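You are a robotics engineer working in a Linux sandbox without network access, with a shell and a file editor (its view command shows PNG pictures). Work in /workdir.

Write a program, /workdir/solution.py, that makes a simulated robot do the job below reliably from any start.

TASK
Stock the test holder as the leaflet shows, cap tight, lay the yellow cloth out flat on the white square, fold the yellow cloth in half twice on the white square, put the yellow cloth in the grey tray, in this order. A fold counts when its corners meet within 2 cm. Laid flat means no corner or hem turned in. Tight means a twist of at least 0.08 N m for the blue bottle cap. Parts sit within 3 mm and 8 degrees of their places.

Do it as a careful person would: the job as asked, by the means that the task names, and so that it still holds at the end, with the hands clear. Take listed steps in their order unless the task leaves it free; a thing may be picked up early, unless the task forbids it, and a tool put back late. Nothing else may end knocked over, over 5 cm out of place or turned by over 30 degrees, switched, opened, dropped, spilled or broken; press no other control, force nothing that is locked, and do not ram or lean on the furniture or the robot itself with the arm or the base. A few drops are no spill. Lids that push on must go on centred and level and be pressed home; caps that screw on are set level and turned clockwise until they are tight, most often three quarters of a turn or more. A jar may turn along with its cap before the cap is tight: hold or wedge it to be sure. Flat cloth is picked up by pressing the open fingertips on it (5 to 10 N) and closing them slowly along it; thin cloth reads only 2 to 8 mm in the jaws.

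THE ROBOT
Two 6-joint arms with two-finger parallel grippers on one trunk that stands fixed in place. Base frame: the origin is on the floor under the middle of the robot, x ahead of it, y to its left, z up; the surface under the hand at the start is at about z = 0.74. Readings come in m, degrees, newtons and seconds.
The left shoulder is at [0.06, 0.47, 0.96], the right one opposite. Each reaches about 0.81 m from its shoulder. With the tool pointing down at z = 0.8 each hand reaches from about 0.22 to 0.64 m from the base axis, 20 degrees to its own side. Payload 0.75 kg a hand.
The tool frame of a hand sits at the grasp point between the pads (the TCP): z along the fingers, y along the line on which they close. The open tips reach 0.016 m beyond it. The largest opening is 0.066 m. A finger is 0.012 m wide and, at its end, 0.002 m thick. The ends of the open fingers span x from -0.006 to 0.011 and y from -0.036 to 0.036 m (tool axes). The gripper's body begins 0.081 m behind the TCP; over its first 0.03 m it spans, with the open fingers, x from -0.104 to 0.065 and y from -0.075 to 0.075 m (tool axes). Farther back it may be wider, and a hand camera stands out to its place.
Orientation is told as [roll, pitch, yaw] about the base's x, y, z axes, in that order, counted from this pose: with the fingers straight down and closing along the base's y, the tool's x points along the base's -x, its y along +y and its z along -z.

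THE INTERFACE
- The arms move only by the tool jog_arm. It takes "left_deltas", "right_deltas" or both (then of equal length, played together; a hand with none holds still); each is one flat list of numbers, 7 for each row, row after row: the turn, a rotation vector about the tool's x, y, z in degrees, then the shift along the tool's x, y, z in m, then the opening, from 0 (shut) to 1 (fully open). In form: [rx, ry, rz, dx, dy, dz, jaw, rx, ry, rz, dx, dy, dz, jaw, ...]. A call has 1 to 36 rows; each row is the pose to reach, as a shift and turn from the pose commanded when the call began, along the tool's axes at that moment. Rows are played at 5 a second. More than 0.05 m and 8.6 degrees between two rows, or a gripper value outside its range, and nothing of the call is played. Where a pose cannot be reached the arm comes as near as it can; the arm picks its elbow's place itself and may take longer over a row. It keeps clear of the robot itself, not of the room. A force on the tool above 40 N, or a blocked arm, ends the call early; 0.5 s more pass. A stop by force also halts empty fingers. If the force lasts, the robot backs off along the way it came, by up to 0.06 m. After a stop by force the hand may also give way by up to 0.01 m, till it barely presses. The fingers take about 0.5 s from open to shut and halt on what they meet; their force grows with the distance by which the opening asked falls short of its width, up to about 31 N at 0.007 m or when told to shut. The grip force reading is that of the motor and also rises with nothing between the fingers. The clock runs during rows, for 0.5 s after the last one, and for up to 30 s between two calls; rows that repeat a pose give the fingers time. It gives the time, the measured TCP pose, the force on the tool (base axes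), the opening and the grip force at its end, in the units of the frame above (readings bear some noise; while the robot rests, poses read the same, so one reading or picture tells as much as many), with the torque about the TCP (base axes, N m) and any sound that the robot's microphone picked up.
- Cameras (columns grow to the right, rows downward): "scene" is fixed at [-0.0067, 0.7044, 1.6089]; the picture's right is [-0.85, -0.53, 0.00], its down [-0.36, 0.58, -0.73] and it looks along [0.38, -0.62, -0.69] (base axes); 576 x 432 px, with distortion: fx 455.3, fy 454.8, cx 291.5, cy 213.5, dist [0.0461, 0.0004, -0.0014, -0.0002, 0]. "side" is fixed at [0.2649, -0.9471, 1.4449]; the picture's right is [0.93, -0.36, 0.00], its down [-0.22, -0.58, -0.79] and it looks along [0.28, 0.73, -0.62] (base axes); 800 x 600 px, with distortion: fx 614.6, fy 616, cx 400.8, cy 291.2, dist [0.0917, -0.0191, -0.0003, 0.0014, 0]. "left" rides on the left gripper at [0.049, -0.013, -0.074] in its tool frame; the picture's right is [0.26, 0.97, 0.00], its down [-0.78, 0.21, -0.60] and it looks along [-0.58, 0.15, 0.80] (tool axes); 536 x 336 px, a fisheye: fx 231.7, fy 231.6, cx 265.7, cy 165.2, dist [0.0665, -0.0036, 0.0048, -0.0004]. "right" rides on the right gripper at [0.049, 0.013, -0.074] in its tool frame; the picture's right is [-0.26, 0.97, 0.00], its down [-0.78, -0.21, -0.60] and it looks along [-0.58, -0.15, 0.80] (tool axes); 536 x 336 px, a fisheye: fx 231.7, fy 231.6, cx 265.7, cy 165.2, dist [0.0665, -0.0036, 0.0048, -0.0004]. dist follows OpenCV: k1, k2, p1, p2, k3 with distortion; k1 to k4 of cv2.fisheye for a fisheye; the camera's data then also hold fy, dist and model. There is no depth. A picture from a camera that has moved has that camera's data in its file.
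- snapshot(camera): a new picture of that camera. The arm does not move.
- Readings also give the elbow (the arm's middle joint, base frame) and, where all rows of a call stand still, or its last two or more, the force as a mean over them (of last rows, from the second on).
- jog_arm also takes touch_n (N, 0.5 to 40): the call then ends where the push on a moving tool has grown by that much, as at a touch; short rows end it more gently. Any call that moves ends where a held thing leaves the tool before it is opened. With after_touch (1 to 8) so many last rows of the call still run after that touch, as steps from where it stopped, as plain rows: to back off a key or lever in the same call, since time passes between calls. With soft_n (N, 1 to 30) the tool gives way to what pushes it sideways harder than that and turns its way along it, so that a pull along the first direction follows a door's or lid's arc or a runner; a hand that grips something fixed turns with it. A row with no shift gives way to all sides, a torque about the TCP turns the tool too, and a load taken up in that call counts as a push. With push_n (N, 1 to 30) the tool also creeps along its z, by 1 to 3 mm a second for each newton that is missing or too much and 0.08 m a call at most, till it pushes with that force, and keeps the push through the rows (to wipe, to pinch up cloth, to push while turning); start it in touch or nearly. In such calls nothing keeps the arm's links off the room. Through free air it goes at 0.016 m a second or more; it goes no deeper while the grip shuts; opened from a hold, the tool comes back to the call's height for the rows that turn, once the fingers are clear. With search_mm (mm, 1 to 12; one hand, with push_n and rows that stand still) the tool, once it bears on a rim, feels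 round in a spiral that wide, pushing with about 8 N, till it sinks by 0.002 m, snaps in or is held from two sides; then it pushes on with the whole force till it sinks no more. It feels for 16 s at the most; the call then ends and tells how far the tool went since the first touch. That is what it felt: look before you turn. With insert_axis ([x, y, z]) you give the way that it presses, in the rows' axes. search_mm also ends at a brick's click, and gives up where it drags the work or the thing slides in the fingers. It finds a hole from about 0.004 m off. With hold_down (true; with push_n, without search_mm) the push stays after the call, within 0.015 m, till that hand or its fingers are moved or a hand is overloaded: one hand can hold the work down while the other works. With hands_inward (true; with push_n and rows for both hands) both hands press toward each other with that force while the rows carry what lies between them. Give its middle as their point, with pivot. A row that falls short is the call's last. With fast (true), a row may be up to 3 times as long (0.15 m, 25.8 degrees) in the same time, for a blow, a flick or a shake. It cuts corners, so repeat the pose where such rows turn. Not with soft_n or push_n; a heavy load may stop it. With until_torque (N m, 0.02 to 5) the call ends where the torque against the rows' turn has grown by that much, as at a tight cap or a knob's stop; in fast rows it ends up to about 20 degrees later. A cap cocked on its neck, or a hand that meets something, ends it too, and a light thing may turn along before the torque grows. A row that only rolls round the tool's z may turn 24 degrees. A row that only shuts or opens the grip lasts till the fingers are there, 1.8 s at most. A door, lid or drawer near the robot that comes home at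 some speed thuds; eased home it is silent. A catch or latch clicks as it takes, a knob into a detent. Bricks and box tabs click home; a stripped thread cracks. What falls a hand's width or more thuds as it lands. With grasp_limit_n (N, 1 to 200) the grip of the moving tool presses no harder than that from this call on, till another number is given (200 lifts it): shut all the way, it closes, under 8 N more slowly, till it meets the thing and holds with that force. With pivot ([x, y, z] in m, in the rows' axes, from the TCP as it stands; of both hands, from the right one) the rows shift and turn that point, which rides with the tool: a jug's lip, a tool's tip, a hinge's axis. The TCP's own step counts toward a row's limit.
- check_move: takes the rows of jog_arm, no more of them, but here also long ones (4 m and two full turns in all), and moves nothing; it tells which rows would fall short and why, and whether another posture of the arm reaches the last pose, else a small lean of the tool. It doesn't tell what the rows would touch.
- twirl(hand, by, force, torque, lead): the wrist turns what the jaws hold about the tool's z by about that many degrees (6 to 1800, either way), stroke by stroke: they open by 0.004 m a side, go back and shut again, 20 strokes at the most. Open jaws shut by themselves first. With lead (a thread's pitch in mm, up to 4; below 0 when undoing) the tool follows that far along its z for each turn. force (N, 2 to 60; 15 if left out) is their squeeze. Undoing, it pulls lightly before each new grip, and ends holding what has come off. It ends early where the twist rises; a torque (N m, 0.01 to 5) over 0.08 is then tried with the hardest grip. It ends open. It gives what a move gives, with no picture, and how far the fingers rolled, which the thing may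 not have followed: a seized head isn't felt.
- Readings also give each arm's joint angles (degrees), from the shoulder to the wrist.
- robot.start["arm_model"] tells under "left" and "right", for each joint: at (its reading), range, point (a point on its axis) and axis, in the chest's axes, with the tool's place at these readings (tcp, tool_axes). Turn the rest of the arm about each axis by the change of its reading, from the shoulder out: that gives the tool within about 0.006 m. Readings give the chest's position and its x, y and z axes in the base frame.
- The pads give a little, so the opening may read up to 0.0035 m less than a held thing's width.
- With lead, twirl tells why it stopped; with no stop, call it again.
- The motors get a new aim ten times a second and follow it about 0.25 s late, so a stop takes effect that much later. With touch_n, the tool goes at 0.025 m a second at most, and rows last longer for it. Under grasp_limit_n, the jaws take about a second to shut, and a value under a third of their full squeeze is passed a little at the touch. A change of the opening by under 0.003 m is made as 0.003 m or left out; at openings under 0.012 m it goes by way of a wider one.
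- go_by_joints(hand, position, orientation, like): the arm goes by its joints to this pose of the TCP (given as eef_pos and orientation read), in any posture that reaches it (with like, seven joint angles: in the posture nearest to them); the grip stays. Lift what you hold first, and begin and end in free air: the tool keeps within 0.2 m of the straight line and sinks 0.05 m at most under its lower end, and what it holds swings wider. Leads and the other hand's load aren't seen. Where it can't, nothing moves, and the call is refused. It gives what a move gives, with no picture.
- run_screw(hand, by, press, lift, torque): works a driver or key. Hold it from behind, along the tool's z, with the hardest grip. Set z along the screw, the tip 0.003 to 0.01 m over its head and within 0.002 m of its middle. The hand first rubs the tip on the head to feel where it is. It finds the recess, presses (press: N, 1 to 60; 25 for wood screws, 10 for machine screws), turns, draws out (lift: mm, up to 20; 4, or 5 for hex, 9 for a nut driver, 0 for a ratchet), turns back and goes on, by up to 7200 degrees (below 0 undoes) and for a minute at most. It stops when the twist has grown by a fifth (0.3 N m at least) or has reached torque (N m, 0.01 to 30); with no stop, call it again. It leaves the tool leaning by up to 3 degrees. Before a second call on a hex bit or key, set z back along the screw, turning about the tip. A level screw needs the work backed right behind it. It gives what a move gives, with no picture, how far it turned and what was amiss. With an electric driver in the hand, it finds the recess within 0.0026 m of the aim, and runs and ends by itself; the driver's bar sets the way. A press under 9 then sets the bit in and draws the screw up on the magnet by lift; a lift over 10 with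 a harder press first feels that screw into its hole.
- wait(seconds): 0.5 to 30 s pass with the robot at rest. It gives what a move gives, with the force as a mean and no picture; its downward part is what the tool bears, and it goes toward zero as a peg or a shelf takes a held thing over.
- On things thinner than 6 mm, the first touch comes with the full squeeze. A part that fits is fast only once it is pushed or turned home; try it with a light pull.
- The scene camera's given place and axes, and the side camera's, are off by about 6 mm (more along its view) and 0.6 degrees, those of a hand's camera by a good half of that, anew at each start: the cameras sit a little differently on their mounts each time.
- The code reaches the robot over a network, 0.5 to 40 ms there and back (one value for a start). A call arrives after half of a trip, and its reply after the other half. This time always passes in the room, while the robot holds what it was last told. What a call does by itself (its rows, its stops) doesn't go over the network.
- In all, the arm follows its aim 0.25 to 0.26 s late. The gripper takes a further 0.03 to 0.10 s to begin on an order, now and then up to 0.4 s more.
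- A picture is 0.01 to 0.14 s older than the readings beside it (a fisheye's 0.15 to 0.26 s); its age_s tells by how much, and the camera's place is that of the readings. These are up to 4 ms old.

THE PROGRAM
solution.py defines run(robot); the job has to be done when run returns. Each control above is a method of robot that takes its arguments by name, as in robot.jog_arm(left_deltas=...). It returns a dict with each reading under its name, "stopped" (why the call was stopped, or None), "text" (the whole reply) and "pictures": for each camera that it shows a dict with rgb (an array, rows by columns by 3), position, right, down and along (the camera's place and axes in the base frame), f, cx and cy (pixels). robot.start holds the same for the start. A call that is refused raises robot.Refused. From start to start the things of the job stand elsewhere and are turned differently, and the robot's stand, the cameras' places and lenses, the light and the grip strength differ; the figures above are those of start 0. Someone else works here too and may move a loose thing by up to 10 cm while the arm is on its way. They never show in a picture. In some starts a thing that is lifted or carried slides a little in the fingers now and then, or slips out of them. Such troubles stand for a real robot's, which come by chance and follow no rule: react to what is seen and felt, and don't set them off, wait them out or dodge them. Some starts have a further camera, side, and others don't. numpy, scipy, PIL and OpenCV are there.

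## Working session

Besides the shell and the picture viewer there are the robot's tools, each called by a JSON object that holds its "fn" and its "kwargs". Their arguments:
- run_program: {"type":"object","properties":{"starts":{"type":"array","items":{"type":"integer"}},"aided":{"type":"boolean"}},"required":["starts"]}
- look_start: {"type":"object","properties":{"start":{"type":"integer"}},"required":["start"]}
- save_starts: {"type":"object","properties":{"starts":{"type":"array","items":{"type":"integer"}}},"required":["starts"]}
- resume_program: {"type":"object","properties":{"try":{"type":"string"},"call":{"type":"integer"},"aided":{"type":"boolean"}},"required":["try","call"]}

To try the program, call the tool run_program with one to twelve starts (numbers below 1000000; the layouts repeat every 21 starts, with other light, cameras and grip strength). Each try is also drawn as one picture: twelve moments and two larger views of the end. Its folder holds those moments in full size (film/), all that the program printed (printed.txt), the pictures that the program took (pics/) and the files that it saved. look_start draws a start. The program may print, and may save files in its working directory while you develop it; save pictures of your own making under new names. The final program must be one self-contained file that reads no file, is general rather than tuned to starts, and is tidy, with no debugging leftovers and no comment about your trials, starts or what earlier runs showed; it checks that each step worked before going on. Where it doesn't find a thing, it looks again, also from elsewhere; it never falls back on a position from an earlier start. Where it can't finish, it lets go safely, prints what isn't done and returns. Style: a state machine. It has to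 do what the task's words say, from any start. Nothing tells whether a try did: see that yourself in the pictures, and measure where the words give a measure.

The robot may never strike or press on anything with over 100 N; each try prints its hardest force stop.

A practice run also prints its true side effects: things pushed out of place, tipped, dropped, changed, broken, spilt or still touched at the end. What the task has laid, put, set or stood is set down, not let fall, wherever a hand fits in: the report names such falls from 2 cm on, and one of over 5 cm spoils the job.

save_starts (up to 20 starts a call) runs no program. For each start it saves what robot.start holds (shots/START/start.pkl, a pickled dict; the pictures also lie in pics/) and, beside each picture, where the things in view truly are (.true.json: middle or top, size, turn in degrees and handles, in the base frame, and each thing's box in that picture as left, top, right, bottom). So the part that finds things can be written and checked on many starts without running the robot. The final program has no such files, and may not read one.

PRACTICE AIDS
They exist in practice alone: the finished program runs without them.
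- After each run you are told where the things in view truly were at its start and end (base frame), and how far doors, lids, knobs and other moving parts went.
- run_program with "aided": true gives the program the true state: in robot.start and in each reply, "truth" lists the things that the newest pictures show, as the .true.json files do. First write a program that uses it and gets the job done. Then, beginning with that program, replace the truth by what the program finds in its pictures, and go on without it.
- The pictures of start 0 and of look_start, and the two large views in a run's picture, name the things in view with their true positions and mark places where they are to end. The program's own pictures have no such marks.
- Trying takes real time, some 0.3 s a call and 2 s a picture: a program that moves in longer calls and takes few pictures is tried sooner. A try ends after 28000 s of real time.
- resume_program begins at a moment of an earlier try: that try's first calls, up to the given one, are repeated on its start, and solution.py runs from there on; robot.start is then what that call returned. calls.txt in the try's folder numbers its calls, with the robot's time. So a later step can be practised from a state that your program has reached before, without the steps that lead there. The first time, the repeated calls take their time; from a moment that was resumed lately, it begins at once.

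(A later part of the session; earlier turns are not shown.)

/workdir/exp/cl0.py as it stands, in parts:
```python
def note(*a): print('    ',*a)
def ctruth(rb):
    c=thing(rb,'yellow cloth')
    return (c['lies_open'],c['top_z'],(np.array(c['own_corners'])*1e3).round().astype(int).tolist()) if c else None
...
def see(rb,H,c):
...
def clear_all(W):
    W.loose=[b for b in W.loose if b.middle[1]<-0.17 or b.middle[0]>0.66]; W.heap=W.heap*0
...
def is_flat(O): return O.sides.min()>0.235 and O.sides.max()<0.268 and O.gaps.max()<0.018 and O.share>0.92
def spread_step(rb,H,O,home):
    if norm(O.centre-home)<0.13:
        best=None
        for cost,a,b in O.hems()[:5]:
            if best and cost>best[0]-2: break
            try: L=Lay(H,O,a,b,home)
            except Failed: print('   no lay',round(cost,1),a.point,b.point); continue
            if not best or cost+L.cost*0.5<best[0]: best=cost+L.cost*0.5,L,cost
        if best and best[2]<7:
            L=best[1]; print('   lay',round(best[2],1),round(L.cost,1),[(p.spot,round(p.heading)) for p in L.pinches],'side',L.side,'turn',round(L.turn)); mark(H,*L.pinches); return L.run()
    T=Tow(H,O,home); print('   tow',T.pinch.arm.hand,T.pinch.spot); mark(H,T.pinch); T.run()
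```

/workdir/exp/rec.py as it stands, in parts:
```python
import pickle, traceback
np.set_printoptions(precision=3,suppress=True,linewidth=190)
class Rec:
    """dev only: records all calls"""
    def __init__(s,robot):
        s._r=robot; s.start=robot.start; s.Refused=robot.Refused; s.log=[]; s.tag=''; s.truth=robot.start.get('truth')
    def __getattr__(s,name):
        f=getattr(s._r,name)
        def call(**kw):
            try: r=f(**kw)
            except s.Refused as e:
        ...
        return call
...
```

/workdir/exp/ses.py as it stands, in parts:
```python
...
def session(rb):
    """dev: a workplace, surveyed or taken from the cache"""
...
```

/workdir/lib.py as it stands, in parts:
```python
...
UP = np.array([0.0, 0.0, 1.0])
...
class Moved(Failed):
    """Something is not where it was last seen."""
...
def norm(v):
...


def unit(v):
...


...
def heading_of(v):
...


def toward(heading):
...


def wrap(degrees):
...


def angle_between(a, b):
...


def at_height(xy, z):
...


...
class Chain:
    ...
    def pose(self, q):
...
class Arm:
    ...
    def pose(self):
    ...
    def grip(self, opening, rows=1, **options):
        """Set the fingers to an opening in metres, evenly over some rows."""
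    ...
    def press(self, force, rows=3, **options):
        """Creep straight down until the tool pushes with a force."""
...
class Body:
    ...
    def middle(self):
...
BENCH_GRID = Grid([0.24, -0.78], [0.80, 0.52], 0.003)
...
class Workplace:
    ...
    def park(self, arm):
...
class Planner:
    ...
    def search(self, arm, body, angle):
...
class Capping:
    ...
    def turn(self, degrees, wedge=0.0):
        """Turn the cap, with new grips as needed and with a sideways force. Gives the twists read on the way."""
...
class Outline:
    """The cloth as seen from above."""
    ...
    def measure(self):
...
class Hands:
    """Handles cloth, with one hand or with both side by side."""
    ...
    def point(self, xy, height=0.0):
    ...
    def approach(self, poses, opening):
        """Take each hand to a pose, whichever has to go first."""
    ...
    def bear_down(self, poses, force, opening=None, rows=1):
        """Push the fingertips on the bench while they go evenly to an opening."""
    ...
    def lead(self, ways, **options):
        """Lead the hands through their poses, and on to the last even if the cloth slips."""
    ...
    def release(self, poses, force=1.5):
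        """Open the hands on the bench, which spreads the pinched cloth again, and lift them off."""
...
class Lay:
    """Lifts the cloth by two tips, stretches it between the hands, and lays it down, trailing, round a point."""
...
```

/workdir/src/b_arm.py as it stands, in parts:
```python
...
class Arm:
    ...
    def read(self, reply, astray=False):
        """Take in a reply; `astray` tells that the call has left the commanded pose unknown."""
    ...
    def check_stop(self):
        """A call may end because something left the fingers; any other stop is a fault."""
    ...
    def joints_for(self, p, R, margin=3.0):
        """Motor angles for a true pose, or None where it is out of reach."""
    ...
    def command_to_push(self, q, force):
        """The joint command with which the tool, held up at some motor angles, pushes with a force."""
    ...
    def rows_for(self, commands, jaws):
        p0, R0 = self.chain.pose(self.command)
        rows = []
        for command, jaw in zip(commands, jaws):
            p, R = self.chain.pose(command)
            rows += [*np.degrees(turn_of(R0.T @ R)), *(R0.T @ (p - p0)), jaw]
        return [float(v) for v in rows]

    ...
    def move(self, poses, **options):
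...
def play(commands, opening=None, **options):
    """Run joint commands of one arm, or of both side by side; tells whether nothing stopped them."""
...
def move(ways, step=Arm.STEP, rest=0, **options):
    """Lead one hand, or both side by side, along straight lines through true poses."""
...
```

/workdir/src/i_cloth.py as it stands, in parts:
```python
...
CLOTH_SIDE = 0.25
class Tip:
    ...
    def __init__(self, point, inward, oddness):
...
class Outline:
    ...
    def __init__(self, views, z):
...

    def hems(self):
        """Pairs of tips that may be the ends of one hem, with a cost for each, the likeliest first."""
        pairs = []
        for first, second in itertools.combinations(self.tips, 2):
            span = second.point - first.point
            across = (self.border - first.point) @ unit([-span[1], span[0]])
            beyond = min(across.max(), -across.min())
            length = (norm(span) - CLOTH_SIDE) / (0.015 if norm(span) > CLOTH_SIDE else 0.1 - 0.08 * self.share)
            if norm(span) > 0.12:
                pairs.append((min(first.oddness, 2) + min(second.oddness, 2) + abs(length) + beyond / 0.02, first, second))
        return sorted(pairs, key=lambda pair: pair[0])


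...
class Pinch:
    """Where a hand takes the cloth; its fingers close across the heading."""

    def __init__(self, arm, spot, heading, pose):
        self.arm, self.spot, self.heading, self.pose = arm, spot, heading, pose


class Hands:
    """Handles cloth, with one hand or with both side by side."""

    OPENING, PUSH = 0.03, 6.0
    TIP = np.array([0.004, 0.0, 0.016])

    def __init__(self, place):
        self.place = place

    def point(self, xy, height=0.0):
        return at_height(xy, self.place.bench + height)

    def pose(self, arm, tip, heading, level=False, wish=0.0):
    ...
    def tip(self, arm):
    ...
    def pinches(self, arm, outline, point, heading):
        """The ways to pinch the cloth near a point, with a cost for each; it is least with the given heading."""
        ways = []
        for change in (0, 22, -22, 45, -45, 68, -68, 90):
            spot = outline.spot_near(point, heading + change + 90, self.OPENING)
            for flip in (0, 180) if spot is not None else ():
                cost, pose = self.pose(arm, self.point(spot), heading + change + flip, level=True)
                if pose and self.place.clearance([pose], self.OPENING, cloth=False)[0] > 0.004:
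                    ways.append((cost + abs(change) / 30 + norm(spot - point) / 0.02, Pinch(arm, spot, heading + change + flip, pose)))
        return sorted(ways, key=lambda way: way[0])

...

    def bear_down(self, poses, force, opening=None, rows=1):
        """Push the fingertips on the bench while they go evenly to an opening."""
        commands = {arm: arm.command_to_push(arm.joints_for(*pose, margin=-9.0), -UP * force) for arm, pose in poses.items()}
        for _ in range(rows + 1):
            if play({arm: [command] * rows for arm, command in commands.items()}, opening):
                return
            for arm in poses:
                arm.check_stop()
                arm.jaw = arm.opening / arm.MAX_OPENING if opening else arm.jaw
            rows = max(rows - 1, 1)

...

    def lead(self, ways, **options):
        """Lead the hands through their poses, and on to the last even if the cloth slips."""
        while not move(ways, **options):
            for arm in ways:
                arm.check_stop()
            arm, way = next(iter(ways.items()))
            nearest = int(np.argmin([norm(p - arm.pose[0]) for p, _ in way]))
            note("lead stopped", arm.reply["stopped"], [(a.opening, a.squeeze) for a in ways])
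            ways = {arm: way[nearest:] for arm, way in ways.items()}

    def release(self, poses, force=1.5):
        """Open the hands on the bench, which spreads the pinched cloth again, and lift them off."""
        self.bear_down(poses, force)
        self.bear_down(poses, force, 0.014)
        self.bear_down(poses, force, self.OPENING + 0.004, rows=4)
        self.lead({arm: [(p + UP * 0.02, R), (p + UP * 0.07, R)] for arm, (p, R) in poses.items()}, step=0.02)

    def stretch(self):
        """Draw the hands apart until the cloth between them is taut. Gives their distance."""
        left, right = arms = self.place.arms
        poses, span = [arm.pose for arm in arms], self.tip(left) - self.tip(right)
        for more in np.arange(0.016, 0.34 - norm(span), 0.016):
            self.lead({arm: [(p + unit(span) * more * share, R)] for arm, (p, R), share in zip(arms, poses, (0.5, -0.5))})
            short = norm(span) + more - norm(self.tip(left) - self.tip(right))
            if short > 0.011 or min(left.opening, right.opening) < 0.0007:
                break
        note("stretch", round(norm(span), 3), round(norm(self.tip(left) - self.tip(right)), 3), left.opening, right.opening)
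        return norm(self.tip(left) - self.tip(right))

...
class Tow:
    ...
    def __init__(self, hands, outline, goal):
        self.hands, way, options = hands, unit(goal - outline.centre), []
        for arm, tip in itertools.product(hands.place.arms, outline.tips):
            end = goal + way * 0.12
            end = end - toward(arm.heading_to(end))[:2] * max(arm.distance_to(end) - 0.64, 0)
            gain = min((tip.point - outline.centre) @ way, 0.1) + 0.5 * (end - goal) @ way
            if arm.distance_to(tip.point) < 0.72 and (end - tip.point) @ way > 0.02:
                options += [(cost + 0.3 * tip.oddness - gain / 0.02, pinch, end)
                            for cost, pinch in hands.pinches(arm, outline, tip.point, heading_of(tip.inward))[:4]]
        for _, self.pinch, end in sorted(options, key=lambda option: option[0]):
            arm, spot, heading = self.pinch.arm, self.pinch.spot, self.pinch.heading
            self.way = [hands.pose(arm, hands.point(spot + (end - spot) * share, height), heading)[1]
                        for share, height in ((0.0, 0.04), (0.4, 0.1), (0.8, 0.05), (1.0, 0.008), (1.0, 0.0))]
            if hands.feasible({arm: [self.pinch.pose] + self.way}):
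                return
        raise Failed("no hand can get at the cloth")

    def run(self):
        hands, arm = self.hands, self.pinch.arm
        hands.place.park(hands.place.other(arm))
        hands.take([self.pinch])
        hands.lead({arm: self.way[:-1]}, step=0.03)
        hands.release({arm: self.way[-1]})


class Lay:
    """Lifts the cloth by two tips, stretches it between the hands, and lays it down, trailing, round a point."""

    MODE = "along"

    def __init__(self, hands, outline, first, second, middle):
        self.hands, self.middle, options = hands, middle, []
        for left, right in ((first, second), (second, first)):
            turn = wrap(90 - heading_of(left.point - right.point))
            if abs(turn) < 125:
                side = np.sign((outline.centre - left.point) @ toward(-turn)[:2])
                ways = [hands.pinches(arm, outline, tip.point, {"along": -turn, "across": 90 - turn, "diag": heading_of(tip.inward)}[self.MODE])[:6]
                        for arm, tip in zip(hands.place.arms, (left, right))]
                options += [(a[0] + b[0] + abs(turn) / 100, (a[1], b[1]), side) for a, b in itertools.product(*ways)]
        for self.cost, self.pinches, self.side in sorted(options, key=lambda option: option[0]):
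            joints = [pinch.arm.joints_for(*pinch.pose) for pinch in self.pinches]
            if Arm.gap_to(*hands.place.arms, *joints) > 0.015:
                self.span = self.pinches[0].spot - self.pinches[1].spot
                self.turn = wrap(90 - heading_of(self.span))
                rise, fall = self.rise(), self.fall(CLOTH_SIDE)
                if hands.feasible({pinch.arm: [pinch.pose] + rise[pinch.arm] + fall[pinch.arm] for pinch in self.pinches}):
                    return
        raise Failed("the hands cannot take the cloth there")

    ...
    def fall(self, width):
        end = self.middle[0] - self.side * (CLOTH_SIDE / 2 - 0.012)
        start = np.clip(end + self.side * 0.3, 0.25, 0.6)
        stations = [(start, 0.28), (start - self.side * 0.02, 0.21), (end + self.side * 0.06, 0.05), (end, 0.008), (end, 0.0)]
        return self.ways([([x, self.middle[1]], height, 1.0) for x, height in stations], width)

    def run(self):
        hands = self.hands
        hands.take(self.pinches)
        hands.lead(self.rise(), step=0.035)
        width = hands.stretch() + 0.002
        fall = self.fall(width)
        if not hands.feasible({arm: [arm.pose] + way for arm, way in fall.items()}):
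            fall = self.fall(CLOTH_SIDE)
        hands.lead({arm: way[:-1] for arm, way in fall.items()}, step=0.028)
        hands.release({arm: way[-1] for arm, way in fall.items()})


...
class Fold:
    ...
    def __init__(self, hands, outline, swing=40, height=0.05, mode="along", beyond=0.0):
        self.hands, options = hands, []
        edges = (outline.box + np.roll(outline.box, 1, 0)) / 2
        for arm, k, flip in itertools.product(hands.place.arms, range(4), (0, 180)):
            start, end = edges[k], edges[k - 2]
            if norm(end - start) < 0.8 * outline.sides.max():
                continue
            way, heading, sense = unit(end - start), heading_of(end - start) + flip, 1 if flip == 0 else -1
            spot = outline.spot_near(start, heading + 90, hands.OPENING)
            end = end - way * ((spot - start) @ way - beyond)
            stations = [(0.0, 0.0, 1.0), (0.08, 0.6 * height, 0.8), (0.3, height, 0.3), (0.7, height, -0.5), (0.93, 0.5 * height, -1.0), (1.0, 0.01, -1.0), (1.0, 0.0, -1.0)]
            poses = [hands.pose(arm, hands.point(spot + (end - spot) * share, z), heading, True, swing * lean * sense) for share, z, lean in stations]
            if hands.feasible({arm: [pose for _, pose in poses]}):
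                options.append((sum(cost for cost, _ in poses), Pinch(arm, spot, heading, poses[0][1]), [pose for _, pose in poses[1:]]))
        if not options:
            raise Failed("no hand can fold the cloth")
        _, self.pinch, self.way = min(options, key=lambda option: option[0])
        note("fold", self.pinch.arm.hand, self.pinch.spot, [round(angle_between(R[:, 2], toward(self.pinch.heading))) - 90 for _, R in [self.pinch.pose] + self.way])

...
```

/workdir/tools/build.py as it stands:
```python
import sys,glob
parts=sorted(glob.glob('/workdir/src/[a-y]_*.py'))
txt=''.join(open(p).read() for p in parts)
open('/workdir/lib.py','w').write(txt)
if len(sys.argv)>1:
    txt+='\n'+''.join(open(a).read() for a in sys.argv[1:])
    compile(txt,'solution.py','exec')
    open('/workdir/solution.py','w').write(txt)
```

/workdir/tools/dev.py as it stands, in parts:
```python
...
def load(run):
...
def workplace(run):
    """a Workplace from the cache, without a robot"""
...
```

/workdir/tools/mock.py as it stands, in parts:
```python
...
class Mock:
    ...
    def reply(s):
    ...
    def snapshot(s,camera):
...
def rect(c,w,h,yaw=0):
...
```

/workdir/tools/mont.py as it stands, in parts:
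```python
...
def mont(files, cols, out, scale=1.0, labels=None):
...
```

View /workdir/view/a.png

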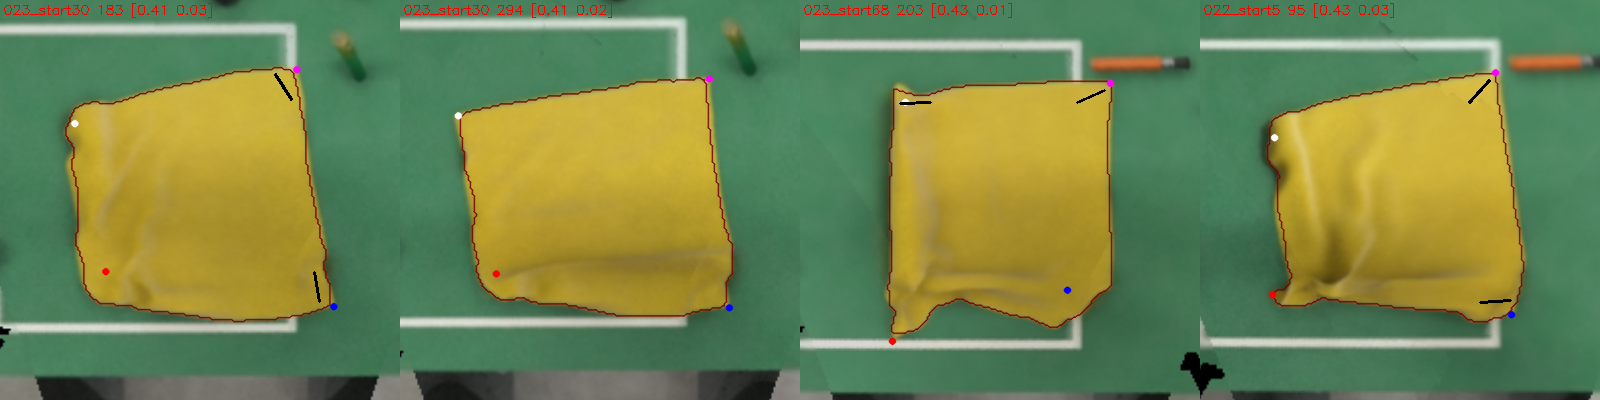

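```bash
cd /workdir && cat > exp/c2.py <<'E'
def trial(rb,H,arm,spot,heading,opening,method,force=7,rate=0.004):
    W=H.place; cost,pose=H.pose(arm,H.point(spot),heading,level=True); p,R=pose; t0=arm.reply['t']; r0=time.time()
    H.approach({arm:(p+UP*0.04,R)},opening)
    H.lead({arm:[(p+UP*0.003,R)]},step=0.02)
    tr=[]
    if method=='n':
        arm.press(force,rows=4); tr.append((arm.opening,arm.force[2]))
        for k in range(4):
            arm.jaw=min(arm.jaw,arm.opening/0.066)
            arm.grip(0.0,rows=max(2,int(arm.opening/rate)),push_n=force); tr.append((arm.opening,arm.force[2],bool(arm.reply['stopped'])))
            if not arm.reply['stopped']: break
    else:
        H.bear_down({arm:pose},force); tr.append((arm.opening,arm.force[2]))
        H.bear_down({arm:pose},force,0.013,rows=max(2,int((opening-0.013)/rate))); tr.append((arm.opening,arm.force[2]))
        H.bear_down({arm:pose},force if method=='o' else 1.5,0.0); tr.append((arm.opening,arm.force[2]))
    drift=(arm.pose[0]-p)*1e3
    H.lead({arm:[(p+UP*0.03,R)]},step=0.012,rest=2)
    rb.snapshot(camera=arm.hand)
    print(len(rb.log),arm.hand,spot,heading,'lean',round(angle_between(R[:,2],-UP)),opening,method,force,'->',arm.opening,arm.squeeze,'drift',drift.round(1),tr,'t',round(arm.reply['t']-t0,1),round(time.time()-r0),'top',ctruth(rb)[1])
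    H.lead({arm:[(p+UP*0.003,R)]},step=0.015)
    H.OPENING=opening-0.004; H.release({arm:pose})
def main(rb):
    W=session(rb); H=Hands(W); clear_all(W); L,R=W.arms
    W.park(L)
    for o,m in ((0.064,'n'),(0.05,'n'),(0.04,'n'),(0.03,'n'),(0.05,'o'),(0.04,'o'),(0.03,'o'),(0.05,'l'),(0.04,'l')):
        trial(rb,H,R,np.array([0.49,0.0]),45,o,m)
    see(rb,H,np.array([0.43,0.03]))
E
python3 tools/build.py exp/rec.py exp/ses.py exp/cl0.py exp/c2.py && python3 tools/mock.py 5 "shots('022_start5')[2:3]" | cut -c1-200 | tail -5
```

```text
106 right [0.49 0.  ] 45 lean 16 0.04 l 7 -> 0.002 20 drift [ -7.6 -12.6  -0. ] [(np.float64(0.04), np.int64(0)), (np.float64(0.013), np.int64(0)), (0.002, np.int64(0))] t 6.6 0 top 0.804
123 136.6 area 0.39 True [ 0.389 -0.063] [240. 167.] [86. 25. 64.  5.] 
    true (0.32, 0.804, [[358, -48, 741], [304, -153, 748], [351, -224, 741], [462, -125, 741]])

min gap 0.18377558274095795
```

{"fn": "resume_program", "kwargs": {"try": "022_start5", "call": 95, "aided": true}}

```text
start 5: the program ran to its end; ended at 310 s after 133 calls; force stops 0; side effects: none; picture: runs/024_start5/film.png
truly, at the start (base frame, m): cleaner bottle middle [0.637, -0.376, 0.776], turned -72.0 degrees; black loupe middle [0.616, -0.499, 0.755], turned 135.0 degrees; orange brush middle [0.564, -0.127, 0.745], turned -179.0 degrees; green test cell middle [0.54, -0.357, 0.765], turned 7.0 degrees; green test cell middle [0.657, -0.323, 0.765], turned 22.0 degrees; green test cell middle [0.514, -0.209, 0.765], turned 102.0 degrees; blue bottle cap middle [0.66, -0.197, 0.747], turned -155.0 degrees; yellow cloth middle [0.39, -0.141, 0.76], its own corners [[0.358, -0.048, 0.741], [0.304, -0.153, 0.748], [0.351, -0.224, 0.741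], [0.462, -0.125, 0.741]], 32% lying open; white square top [0.435, 0.09, 0.74], turned -90.0 degrees; grey tray top [0.355, -0.458, 0.743], turned -93.0 degrees; grey tray middle [0.355, -0.458, 0.751], turned -93.0 degrees; green safe speaker middle [0.347, -0.586, 0.756], turned -90.0 degrees; silver power switch middle [0.305, -0.586, 0.757], turned -90.0 degrees
truly, at the end (base frame, m): cleaner bottle middle [0.637, -0.376, 0.776], turned -72.0 degrees; black loupe middle [0.616, -0.499, 0.755], turned 135.0 degrees; orange brush middle [0.564, -0.127, 0.745], turned -179.0 degrees; green test cell middle [0.54, -0.357, 0.765], turned 7.0 degrees; green test cell middle [0.657, -0.323, 0.765], turned 22.0 degrees; green test cell middle [0.514, -0.209, 0.765], turned 102.0 degrees; blue bottle cap middle [0.66, -0.197, 0.747], turned -155.0 degrees; yellow cloth middle [0.443, 0.021, 0.747], its own corners [[0.368, 0.144, 0.741], [0.346, -0.085, 0.741], [0.575, -0.005, 0.741], [0.526, 0.128, 0.741]], 63% lying open; white square top [0.435, 0.09, 0.74], turned -90.0 degrees; grey tray top [0.355, -0.458, 0.743], turned -93.0 degrees; blue t-shirt middle [0.505, 0.417, 0.757], its own corners (two of the hem, then the upper outer ends) [[0.35, 0.239, 0.767], [0.602, 0.361, 0.796], [0.644, 0.41, 0.799], [0.304, 0.541, 0.744]], the middle of its top edge [0.587, 0.537, 0.757], 30% lying open; grey tray middle [0.355, -0.458, 0.751], turned -93.0 degrees
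```

```bash
cd /workdir; sed 's/np.float64//g' runs/024_start5/out.txt | cut -c1-260; python3 - <<'E'
import sys; sys.path.insert(0,'tools')
from dev import *
s,log=load('024_start5'); ims=[];L=[]
for k,(n,kw,r,tag) in enumerate(log):
    if n=='snapshot' and tag!='cloth': ims.append(np.ascontiguousarray(r['pictures'][kw['camera']]['rgb'][40:336,90:440,::-1])); L.append(str(k+1))
mont(ims,5,'view/a.png',labels=L)
E
```

```text
start 5 bench 0.7403 [('cap', [0.662, -0.199, 0.747]), ('cell', [0.517, -0.21, 0.764]), ('cell', [0.659, -0.325, 0.764]), ('bottle', [0.639, -0.377, 0.777]), ('cell', [0.542, -0.359, 0.765]), ('brush', [0.567, -0.128, 0.745]), ('loupe', [0.618, -0.501, 0.756])
9 right [0.49 0.  ] 45 lean 16 0.064 n 7 -> 0.002 9.6 drift [5.6 7.3 1.5] [(0.0643, (8.71)), (0.002, (9.65), False)] t 20.0 51 top 0.773
21 right [0.49 0.  ] 45 lean 16 0.05 n 7 -> 0.0018 21.2 drift [4.7 5.8 1.5] [(0.0503, (7.63)), (0.0036, (9.48), False)] t 13.8 33 top 0.771
33 right [0.49 0.  ] 45 lean 16 0.04 n 7 -> 0.0017 20.7 drift [6.9 4.4 1.6] [(0.0395, (7.3)), (0.0017, (9.38), False)] t 9.2 23 top 0.779
45 right [0.49 0.  ] 45 lean 16 0.03 n 7 -> 0.0015 20.8 drift [ 5.2 -0.1  1.4] [(0.0298, (7.61)), (0.0017, (9.18), False)] t 8.0 16 top 0.778
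58 right [0.49 0.  ] 45 lean 16 0.05 o 7 -> 0.0018 21.2 drift [ 2.1 -2.6  1.4] [(0.0503, (12.9)), (0.012, (13.22)), (0.002, (13.79))] t 9.2 20 top 0.809
71 right [0.49 0.  ] 45 lean 16 0.04 o 7 -> 0.002 21.2 drift [ 1.7 -2.3  1.3] [(0.0403, (12.5)), (0.0116, (18.11)), (0.0046, (18.07))] t 14.6 35 top 0.79
85 right [0.49 0.  ] 45 lean 16 0.03 o 7 -> 0.0018 20.4 drift [ 2.2 -1.9  1.5] [(0.03, (14.1)), (0.0133, (15.9)), (0.0027, (15.97))] t 9.6 20 top 0.793
99 right [0.49 0.  ] 45 lean 16 0.05 l 7 -> 0.002 20.8 drift [ 8.3 -5.9  1.9] [(0.05, (12.8)), (0.013, (17.54)), (0.0062, (12.7))] t 12.6 32 top 0.798
     lead stopped stopped in row 4 (right hand): the held thing left the tool; the commanded pose is now the measured one [(0.0, 0.2)]
113 right [0.49 0.  ] 45 lean 16 0.04 l 7 -> 0.0 0.1 drift [ 8.1 -8.7  2. ] [(0.0398, (15.0)), (0.0146, (14.02)), (0.0, (9.4))] t 10.4 20 top 0.772
133 308.7 area 0.65 True [0.441 0.022] [240. 230.] [20. 68. 49. 18.] 
    true (0.63, 0.772, [[368, 144, 741], [346, -85, 741], [575, -5, 741], [526, 128, 741]])
```

View /workdir/view/a.png

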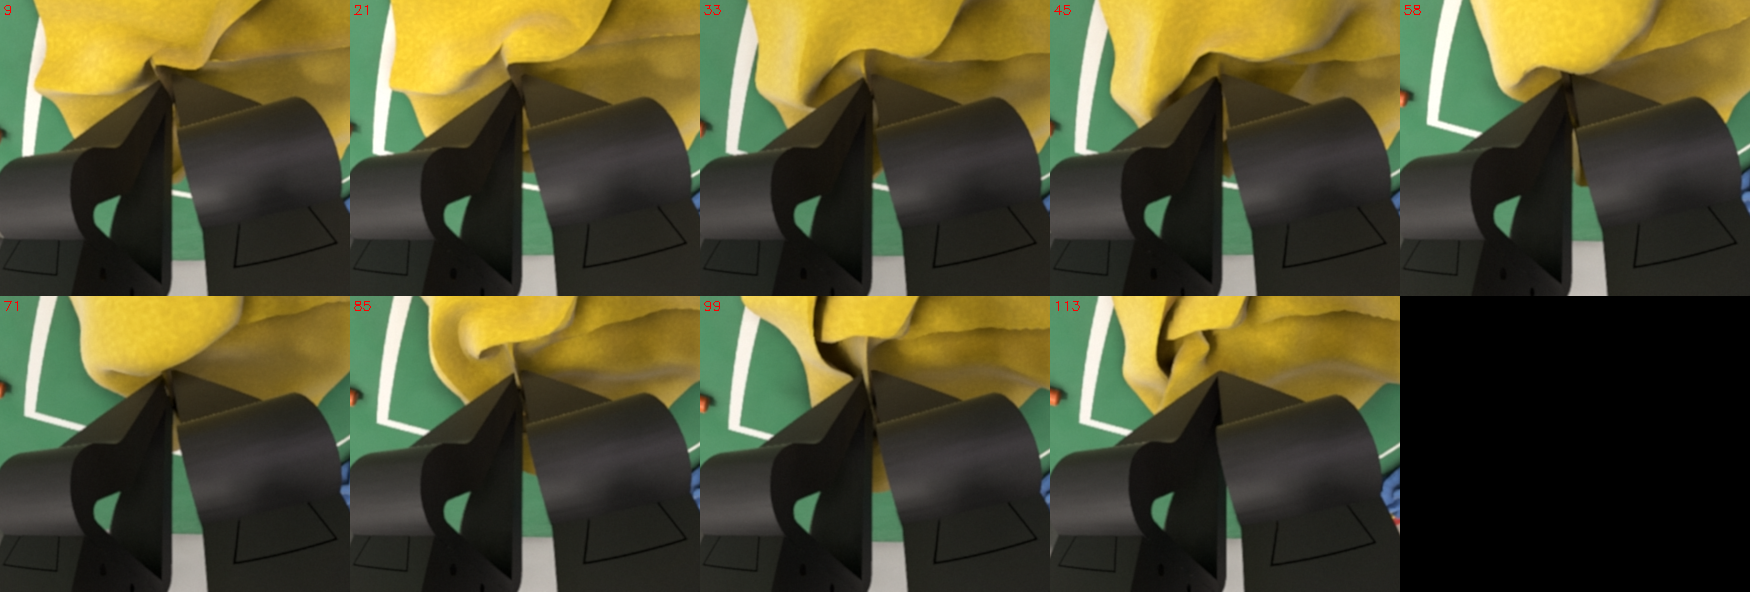

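```bash
cd /workdir && python3 - <<'E'
import re
p='src/b_arm.py'; s=open(p).read()
s=s.replace("return [float(v) for v in rows]","return [round(float(v), 6) for v in rows]")
open(p,'w').write(s)
p='src/i_cloth.py'; s=open(p).read()
a=s.index("    def bear_down(self"); b=s.index("    def lead(self")
s=s[:a]+'''    def bear_down(self, poses, force, opening=None, rows=1, glide=np.zeros(3)):
        """Push the fingertips on the bench while they go evenly to an opening, and glide along it."""
        commands = {arm: [arm.command_to_push(arm.joints_for(p + glide * (k + 1) / rows, R, margin=-9.0), -UP * force)
                          for k in range(rows)] for arm, (p, R) in poses.items()}
        while not play(commands, opening):
            for arm in poses:
                arm.check_stop()
                arm.jaw = arm.opening / arm.MAX_OPENING if opening is not None else arm.jaw
            note("bear stopped", [(a.opening, a.squeeze) for a in poses])
            commands = {arm: path[min(len(path) - 1, 2):] for arm, path in commands.items()}

    def nip(self, poses, opening):
        """Press the open fingertips on the cloth, close them slowly and lift them a little."""
        self.lead({arm: [(p + UP * 0.02, R), (p + UP * 0.003, R)] for arm, (p, R) in poses.items()}, step=0.02)
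        self.bear_down(poses, self.PUSH)
        before = [round(arm.force[2]) for arm in poses]
        self.bear_down(poses, self.PUSH, 0.0, rows=int(opening / 0.004))
        shut = [(arm.opening, round(arm.force[2]), ((arm.pose[0] - poses[arm][0]) * 1e3).round().tolist()) for arm in poses]
        self.lead({arm: [(p + UP * 0.012, R)] for arm, (p, R) in poses.items()}, step=0.006, rest=2)
        note("took", opening, self.PUSH, before, shut, [(arm.hand, arm.opening, arm.squeeze) for arm in poses])

    def take(self, pinches):
        """Pinch the cloth up with each hand; one that comes up empty tries again with a wider span."""
        poses = {pinch.arm: pinch.pose for pinch in pinches}
        self.approach({arm: (p + UP * 0.07, R) for arm, (p, R) in poses.items()}, self.OPENING)
        self.nip(poses, self.OPENING)
        for pinch in pinches:
            arm, (p, R) = pinch.arm, pinch.pose
            if arm.opening < self.THINNEST and arm.joints_for(p + pinch.inward * 0.012, R) is not None:
                arm.move([(p + UP * 0.03, R)])
                arm.grip(self.OPENING + 0.016)
                self.nip({arm: (p + pinch.inward * 0.012, R)}, self.OPENING + 0.016)
        if min(arm.opening for arm in poses) < self.THINNEST:
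            self.release(poses)
            raise Moved("the fingers did not get hold of the cloth")

'''+s[b:]
a=s.index("    def release(self"); b=s.index("    def stretch(self")
s=s[:a]+'''    def release(self, poses, glide=np.zeros(3), force=1.5):
        """Open the hands as they glide on over the bench, which spreads the pinched cloth again, and lift them off."""
        self.bear_down(poses, force)
        self.bear_down(poses, force, 0.014, glide=glide * 0.4)
        poses = {arm: (p + glide * 0.4, R) for arm, (p, R) in poses.items()}
        self.bear_down(poses, force, self.OPENING + 0.004, rows=4, glide=glide * 0.6)
        self.lead({arm: [(p + glide * 0.6 + UP * rise, R) for rise in (0.02, 0.07)] for arm, (p, R) in poses.items()}, step=0.02)
        self.left_at = [self.tip(arm)[:2] for arm in poses]

'''+s[b:]
s=s.replace("    OPENING, PUSH = 0.03, 6.0\n","    OPENING, PUSH, THINNEST = 0.032, 4.0, 0.001\n")
s=s.replace("    def __init__(self, place):\n        self.place = place\n","    def __init__(self, place):\n        self.place, self.left_at = place, []\n")
s=s.replace('''    def __init__(self, arm, spot, heading, pose):
        self.arm, self.spot, self.heading, self.pose = arm, spot, heading, pose''','''    def __init__(self, arm, spot, heading, pose, inward):
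        self.arm, self.spot, self.heading, self.pose, self.inward = arm, spot, heading, pose, at_height(unit(inward), 0.0)''')
s=s.replace("ways.append((cost + abs(change) / 30 + norm(spot - point) / 0.02, Pinch(arm, spot, heading + change + flip, pose)))",
 "ways.append((cost + abs(change) / 30 + (norm(spot - point) - self.OPENING / 2) / 0.02,\n                                 Pinch(arm, spot, heading + change + flip, pose, spot - point)))")
s=s.replace("Pinch(arm, spot, heading, poses[0][1])","Pinch(arm, spot, heading, poses[0][1], way)")
s=s.replace('''{"along": -turn, "across": 90 - turn, "diag": heading_of(tip.inward)}[self.MODE]''','90 - turn').replace('    MODE = "along"\n\n','')
s=s.replace("end = self.middle[0] - self.side * (CLOTH_SIDE / 2 - 0.012)","end = self.middle[0] - self.side * (CLOTH_SIDE / 2 - 0.008 - self.hands.OPENING)")
s=s.replace("hands.release({arm: way[-1] for arm, way in fall.items()})","hands.release({arm: way[-1] for arm, way in fall.items()}, toward(0) * -self.side * (hands.OPENING / 2 + 0.004))")
s=s.replace("heading_of(tip.inward))[:4]]","heading_of(tip.inward) + 90)[:4]]")
s=s.replace("        hands.lead({arm: self.way[:-1]}, step=0.03)\n        hands.release({arm: self.way[-1]})","        hands.lead({arm: self.way[:-1]}, step=0.03)\n        hands.release({arm: self.way[-1]}, unit(at_height(self.way[-1][0] - self.way[0][0], 0.0)) * hands.OPENING / 2)")
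s=s.replace("min(left.opening, right.opening) < 0.0007","min(left.opening, right.opening) < self.THINNEST")
s=s.replace('''    def hems(self):
        """Pairs of tips that may be the ends of one hem, with a cost for each, the likeliest first."""''','''    def hems(self, held=()):
        """Pairs of tips that may be the ends of one hem, with a cost for each, the likeliest first.
        The pair that was held last has had its turn."""''')
s=s.replace('''                pairs.append((min(first.oddness, 2) + min(second.oddness, 2) + abs(length) + beyond / 0.02, first, second))''','''                again = sum(norm(tip.point - xy) < 0.05 for tip in (first, second) for xy in held) > 1
                pairs.append((min(first.oddness, 2) + min(second.oddness, 2) + abs(length) + beyond / 0.02 + 3 * again, first, second))''')
open(p,'w').write(s)
s=open('exp/cl0.py').read().replace("O.hems()[:5]","O.hems(H.left_at)[:5]"); open('exp/cl0.py','w').write(s)
E
cat > exp/c1.py <<'E'
def main(rb):
    W=session(rb); H=Hands(W); c=np.mean(BENCH_GRID.xy[W.heap>0.005],0); clear_all(W)
    st=int(re.search(r'start(\d+)',os.getcwd()).group(1)); H.OPENING,H.PUSH=[(0.032,4.0),(0.044,4.0),(0.032,6.0),(0.04,5.0)][st//21%4]
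    O=see(rb,H,c); home=np.array([W.square.origin[0],0.02])
    for k in range(6):
        try: spread_step(rb,H,O,home); nxt=home
        except Failed as e: print('FAILED',repr(e)); nxt=O.centre
        O=see(rb,H,nxt)
        if is_flat(O): break
E
python3 tools/build.py exp/rec.py exp/ses.py exp/cl0.py exp/c1.py && python3 tools/mock.py 26 "shots('023_start30')[:6]" | cut -c1-200 | grep -v took
```

```text
start 26 bench 0.7397 [('bottle', [0.639, -0.377, 0.776]), ('cell', [0.517, -0.21, 0.764]), ('cell', [0.659, -0.325, 0.763]), ('cap', [0.663, -0.198, 0.746]), ('cell', [0.542, -0.359, 0.764]), ('brush
13 10.0 area 0.28 True [ 0.419 -0.229] [173. 163.] [48. 18. 16. 68.] 
    true (0.32, 0.804, [[358, -48, 741], [304, -153, 748], [351, -224, 741], [462, -125, 741]])
   tow right [ 0.372 -0.174]
36 38.3 area 0.49 True [ 0.401 -0.036] [258. 165.] [61. 31. 23. 37.] 
    true (0.32, 0.804, [[358, -48, 741], [304, -153, 748], [351, -224, 741], [462, -125, 741]])
   no lay 2.5 [ 0.35  -0.148] [ 0.487 -0.14 ]
   lay 4.1 1.4 [(array([0.382, 0.076]), 293), (array([ 0.476, -0.112]), 315)] side -1.0 turn -27
     stretch 0.209 0.345 0.002 0.002
69 84.4 area 0.49 True [ 0.401 -0.032] [255. 166.] [57. 29. 22. 35.] 
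    true (0.32, 0.804, [[358, -48, 741], [304, -153, 748], [351, -224, 741], [462, -125, 741]])
   no lay 2.5 [ 0.35  -0.144] [ 0.488 -0.132]
   lay 3.7 1.3 [(array([0.384, 0.078]), 294), (array([ 0.476, -0.108]), 316)] side -1.0 turn -26
     stretch 0.207 0.343 0.002 0.002
101 126.8 area 0.5 True [ 0.401 -0.031] [253. 168.] [55. 28. 21. 39.] 
    true (0.32, 0.804, [[358, -48, 741], [304, -153, 748], [351, -224, 741], [462, -125, 741]])
   no lay 2.8 [ 0.35  -0.144] [ 0.488 -0.132]
   lay 3.9 1.0 [(array([0.382, 0.078]), 89), (array([ 0.372, -0.124]), 269)] side 1.0 turn 3
     stretch 0.203 0.339 0.002 0.002
133 179.6 area 0.85 True [0.412 0.029] [241. 251.] [46.  8.  8. 22.] 
    true (0.32, 0.804, [[358, -48, 741], [304, -153, 748], [351, -224, 741], [462, -125, 741]])
   no lay 1.9 [ 0.308 -0.096] [ 0.542 -0.058]
   lay 3.1 1.2 [(array([0.478, 0.14 ]), 100), (array([ 0.514, -0.056]), 280)] side -1.0 turn -10
     stretch 0.197 0.333 0.002 0.002
165 230.8 area 0.87 True [0.41  0.025] [250. 251.] [51. 14.  8. 21.] 
    true (0.32, 0.804, [[358, -48, 741], [304, -153, 748], [351, -224, 741], [462, -125, 741]])
   no lay 2.0 [ 0.301 -0.097] [ 0.54  -0.065]
   lay 2.6 1.2 [(array([0.478, 0.138]), 100), (array([ 0.512, -0.062]), 280)] side -1.0 turn -10
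     stretch 0.2 0.337 0.002 0.002
197 281.8 area 0.87 True [0.41  0.025] [250. 251.] [51. 14.  8. 21.] 
    true (0.32, 0.804, [[358, -48, 741], [304, -153, 748], [351, -224, 741], [462, -125, 741]])

min gap 0.011644351209539015
```

```bash
cd /workdir && cat > /tmp/t.py <<'E'
import sys; sys.path.insert(0,'/workdir/tools')
from dev import *
import mock,lib
lib.note=print
W=workplace(26); W.loose=[]; W.heap*=0; H=Hands(W)
def outl(m):
    O=Outline.__new__(Outline); O.mask=m; O.measure(); return O
for yaw in (0,15,30,45,60,75):
    O=outl(mock.rect([0.435,0.02],0.25,0.25,yaw)); out=[]
    for c,a,b in O.hems()[:4]:
        t=time.time()
        try: L=Lay(H,O,a,b,np.array([0.435,0.02])); r=f"ok {L.cost:.1f} {[round(wrap(2*(p.heading-(90-L.turn)))/2) for p in L.pinches]}"
        except Failed: r='NO'
        out.append(f"{heading_of((a.point+b.point)/2-O.centre):.0f}: {r} ({time.time()-t:.1f}s)")
    print(yaw,out)
E
python3 /tmp/t.py
```

```text
0 ['-90: ok 2.9 [0, 22] (1.2s)', '-0: ok 0.9 [0, 0] (0.4s)', '90: ok 3.0 [0, 22] (0.5s)', '-180: ok 0.9 [0, 0] (0.4s)']
15 ['-165: ok 1.1 [0, 0] (0.4s)', '105: ok 1.6 [0, 0] (0.5s)', '15: ok 2.4 [-1, -23] (0.5s)', '-75: ok 5.8 [65, 19] (1.1s)']
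30 ['-150: ok 1.2 [0, 0] (0.4s)', '-60: NO (0.8s)', '120: ok 1.4 [0, 0] (0.5s)', '30: ok 4.1 [-1, -46] (0.3s)']
45 ['-45: ok 5.2 [-66, -20] (0.6s)', '-135: ok 1.3 [0, 0] (0.4s)', '135: ok 1.3 [0, 0] (0.4s)', '45: NO (0.2s)']
60 ['-30: ok 3.3 [46, 1] (0.4s)', '-120: ok 1.5 [0, 0] (0.6s)', '150: ok 2.0 [-22, 0] (0.4s)', '60: NO (0.3s)']
75 ['-15: ok 2.2 [22, 0] (0.5s)', '75: ok 5.0 [3, 71] (0.4s)', '165: ok 1.1 [0, 0] (0.4s)', '-105: ok 1.6 [0, 0] (0.5s)']
```

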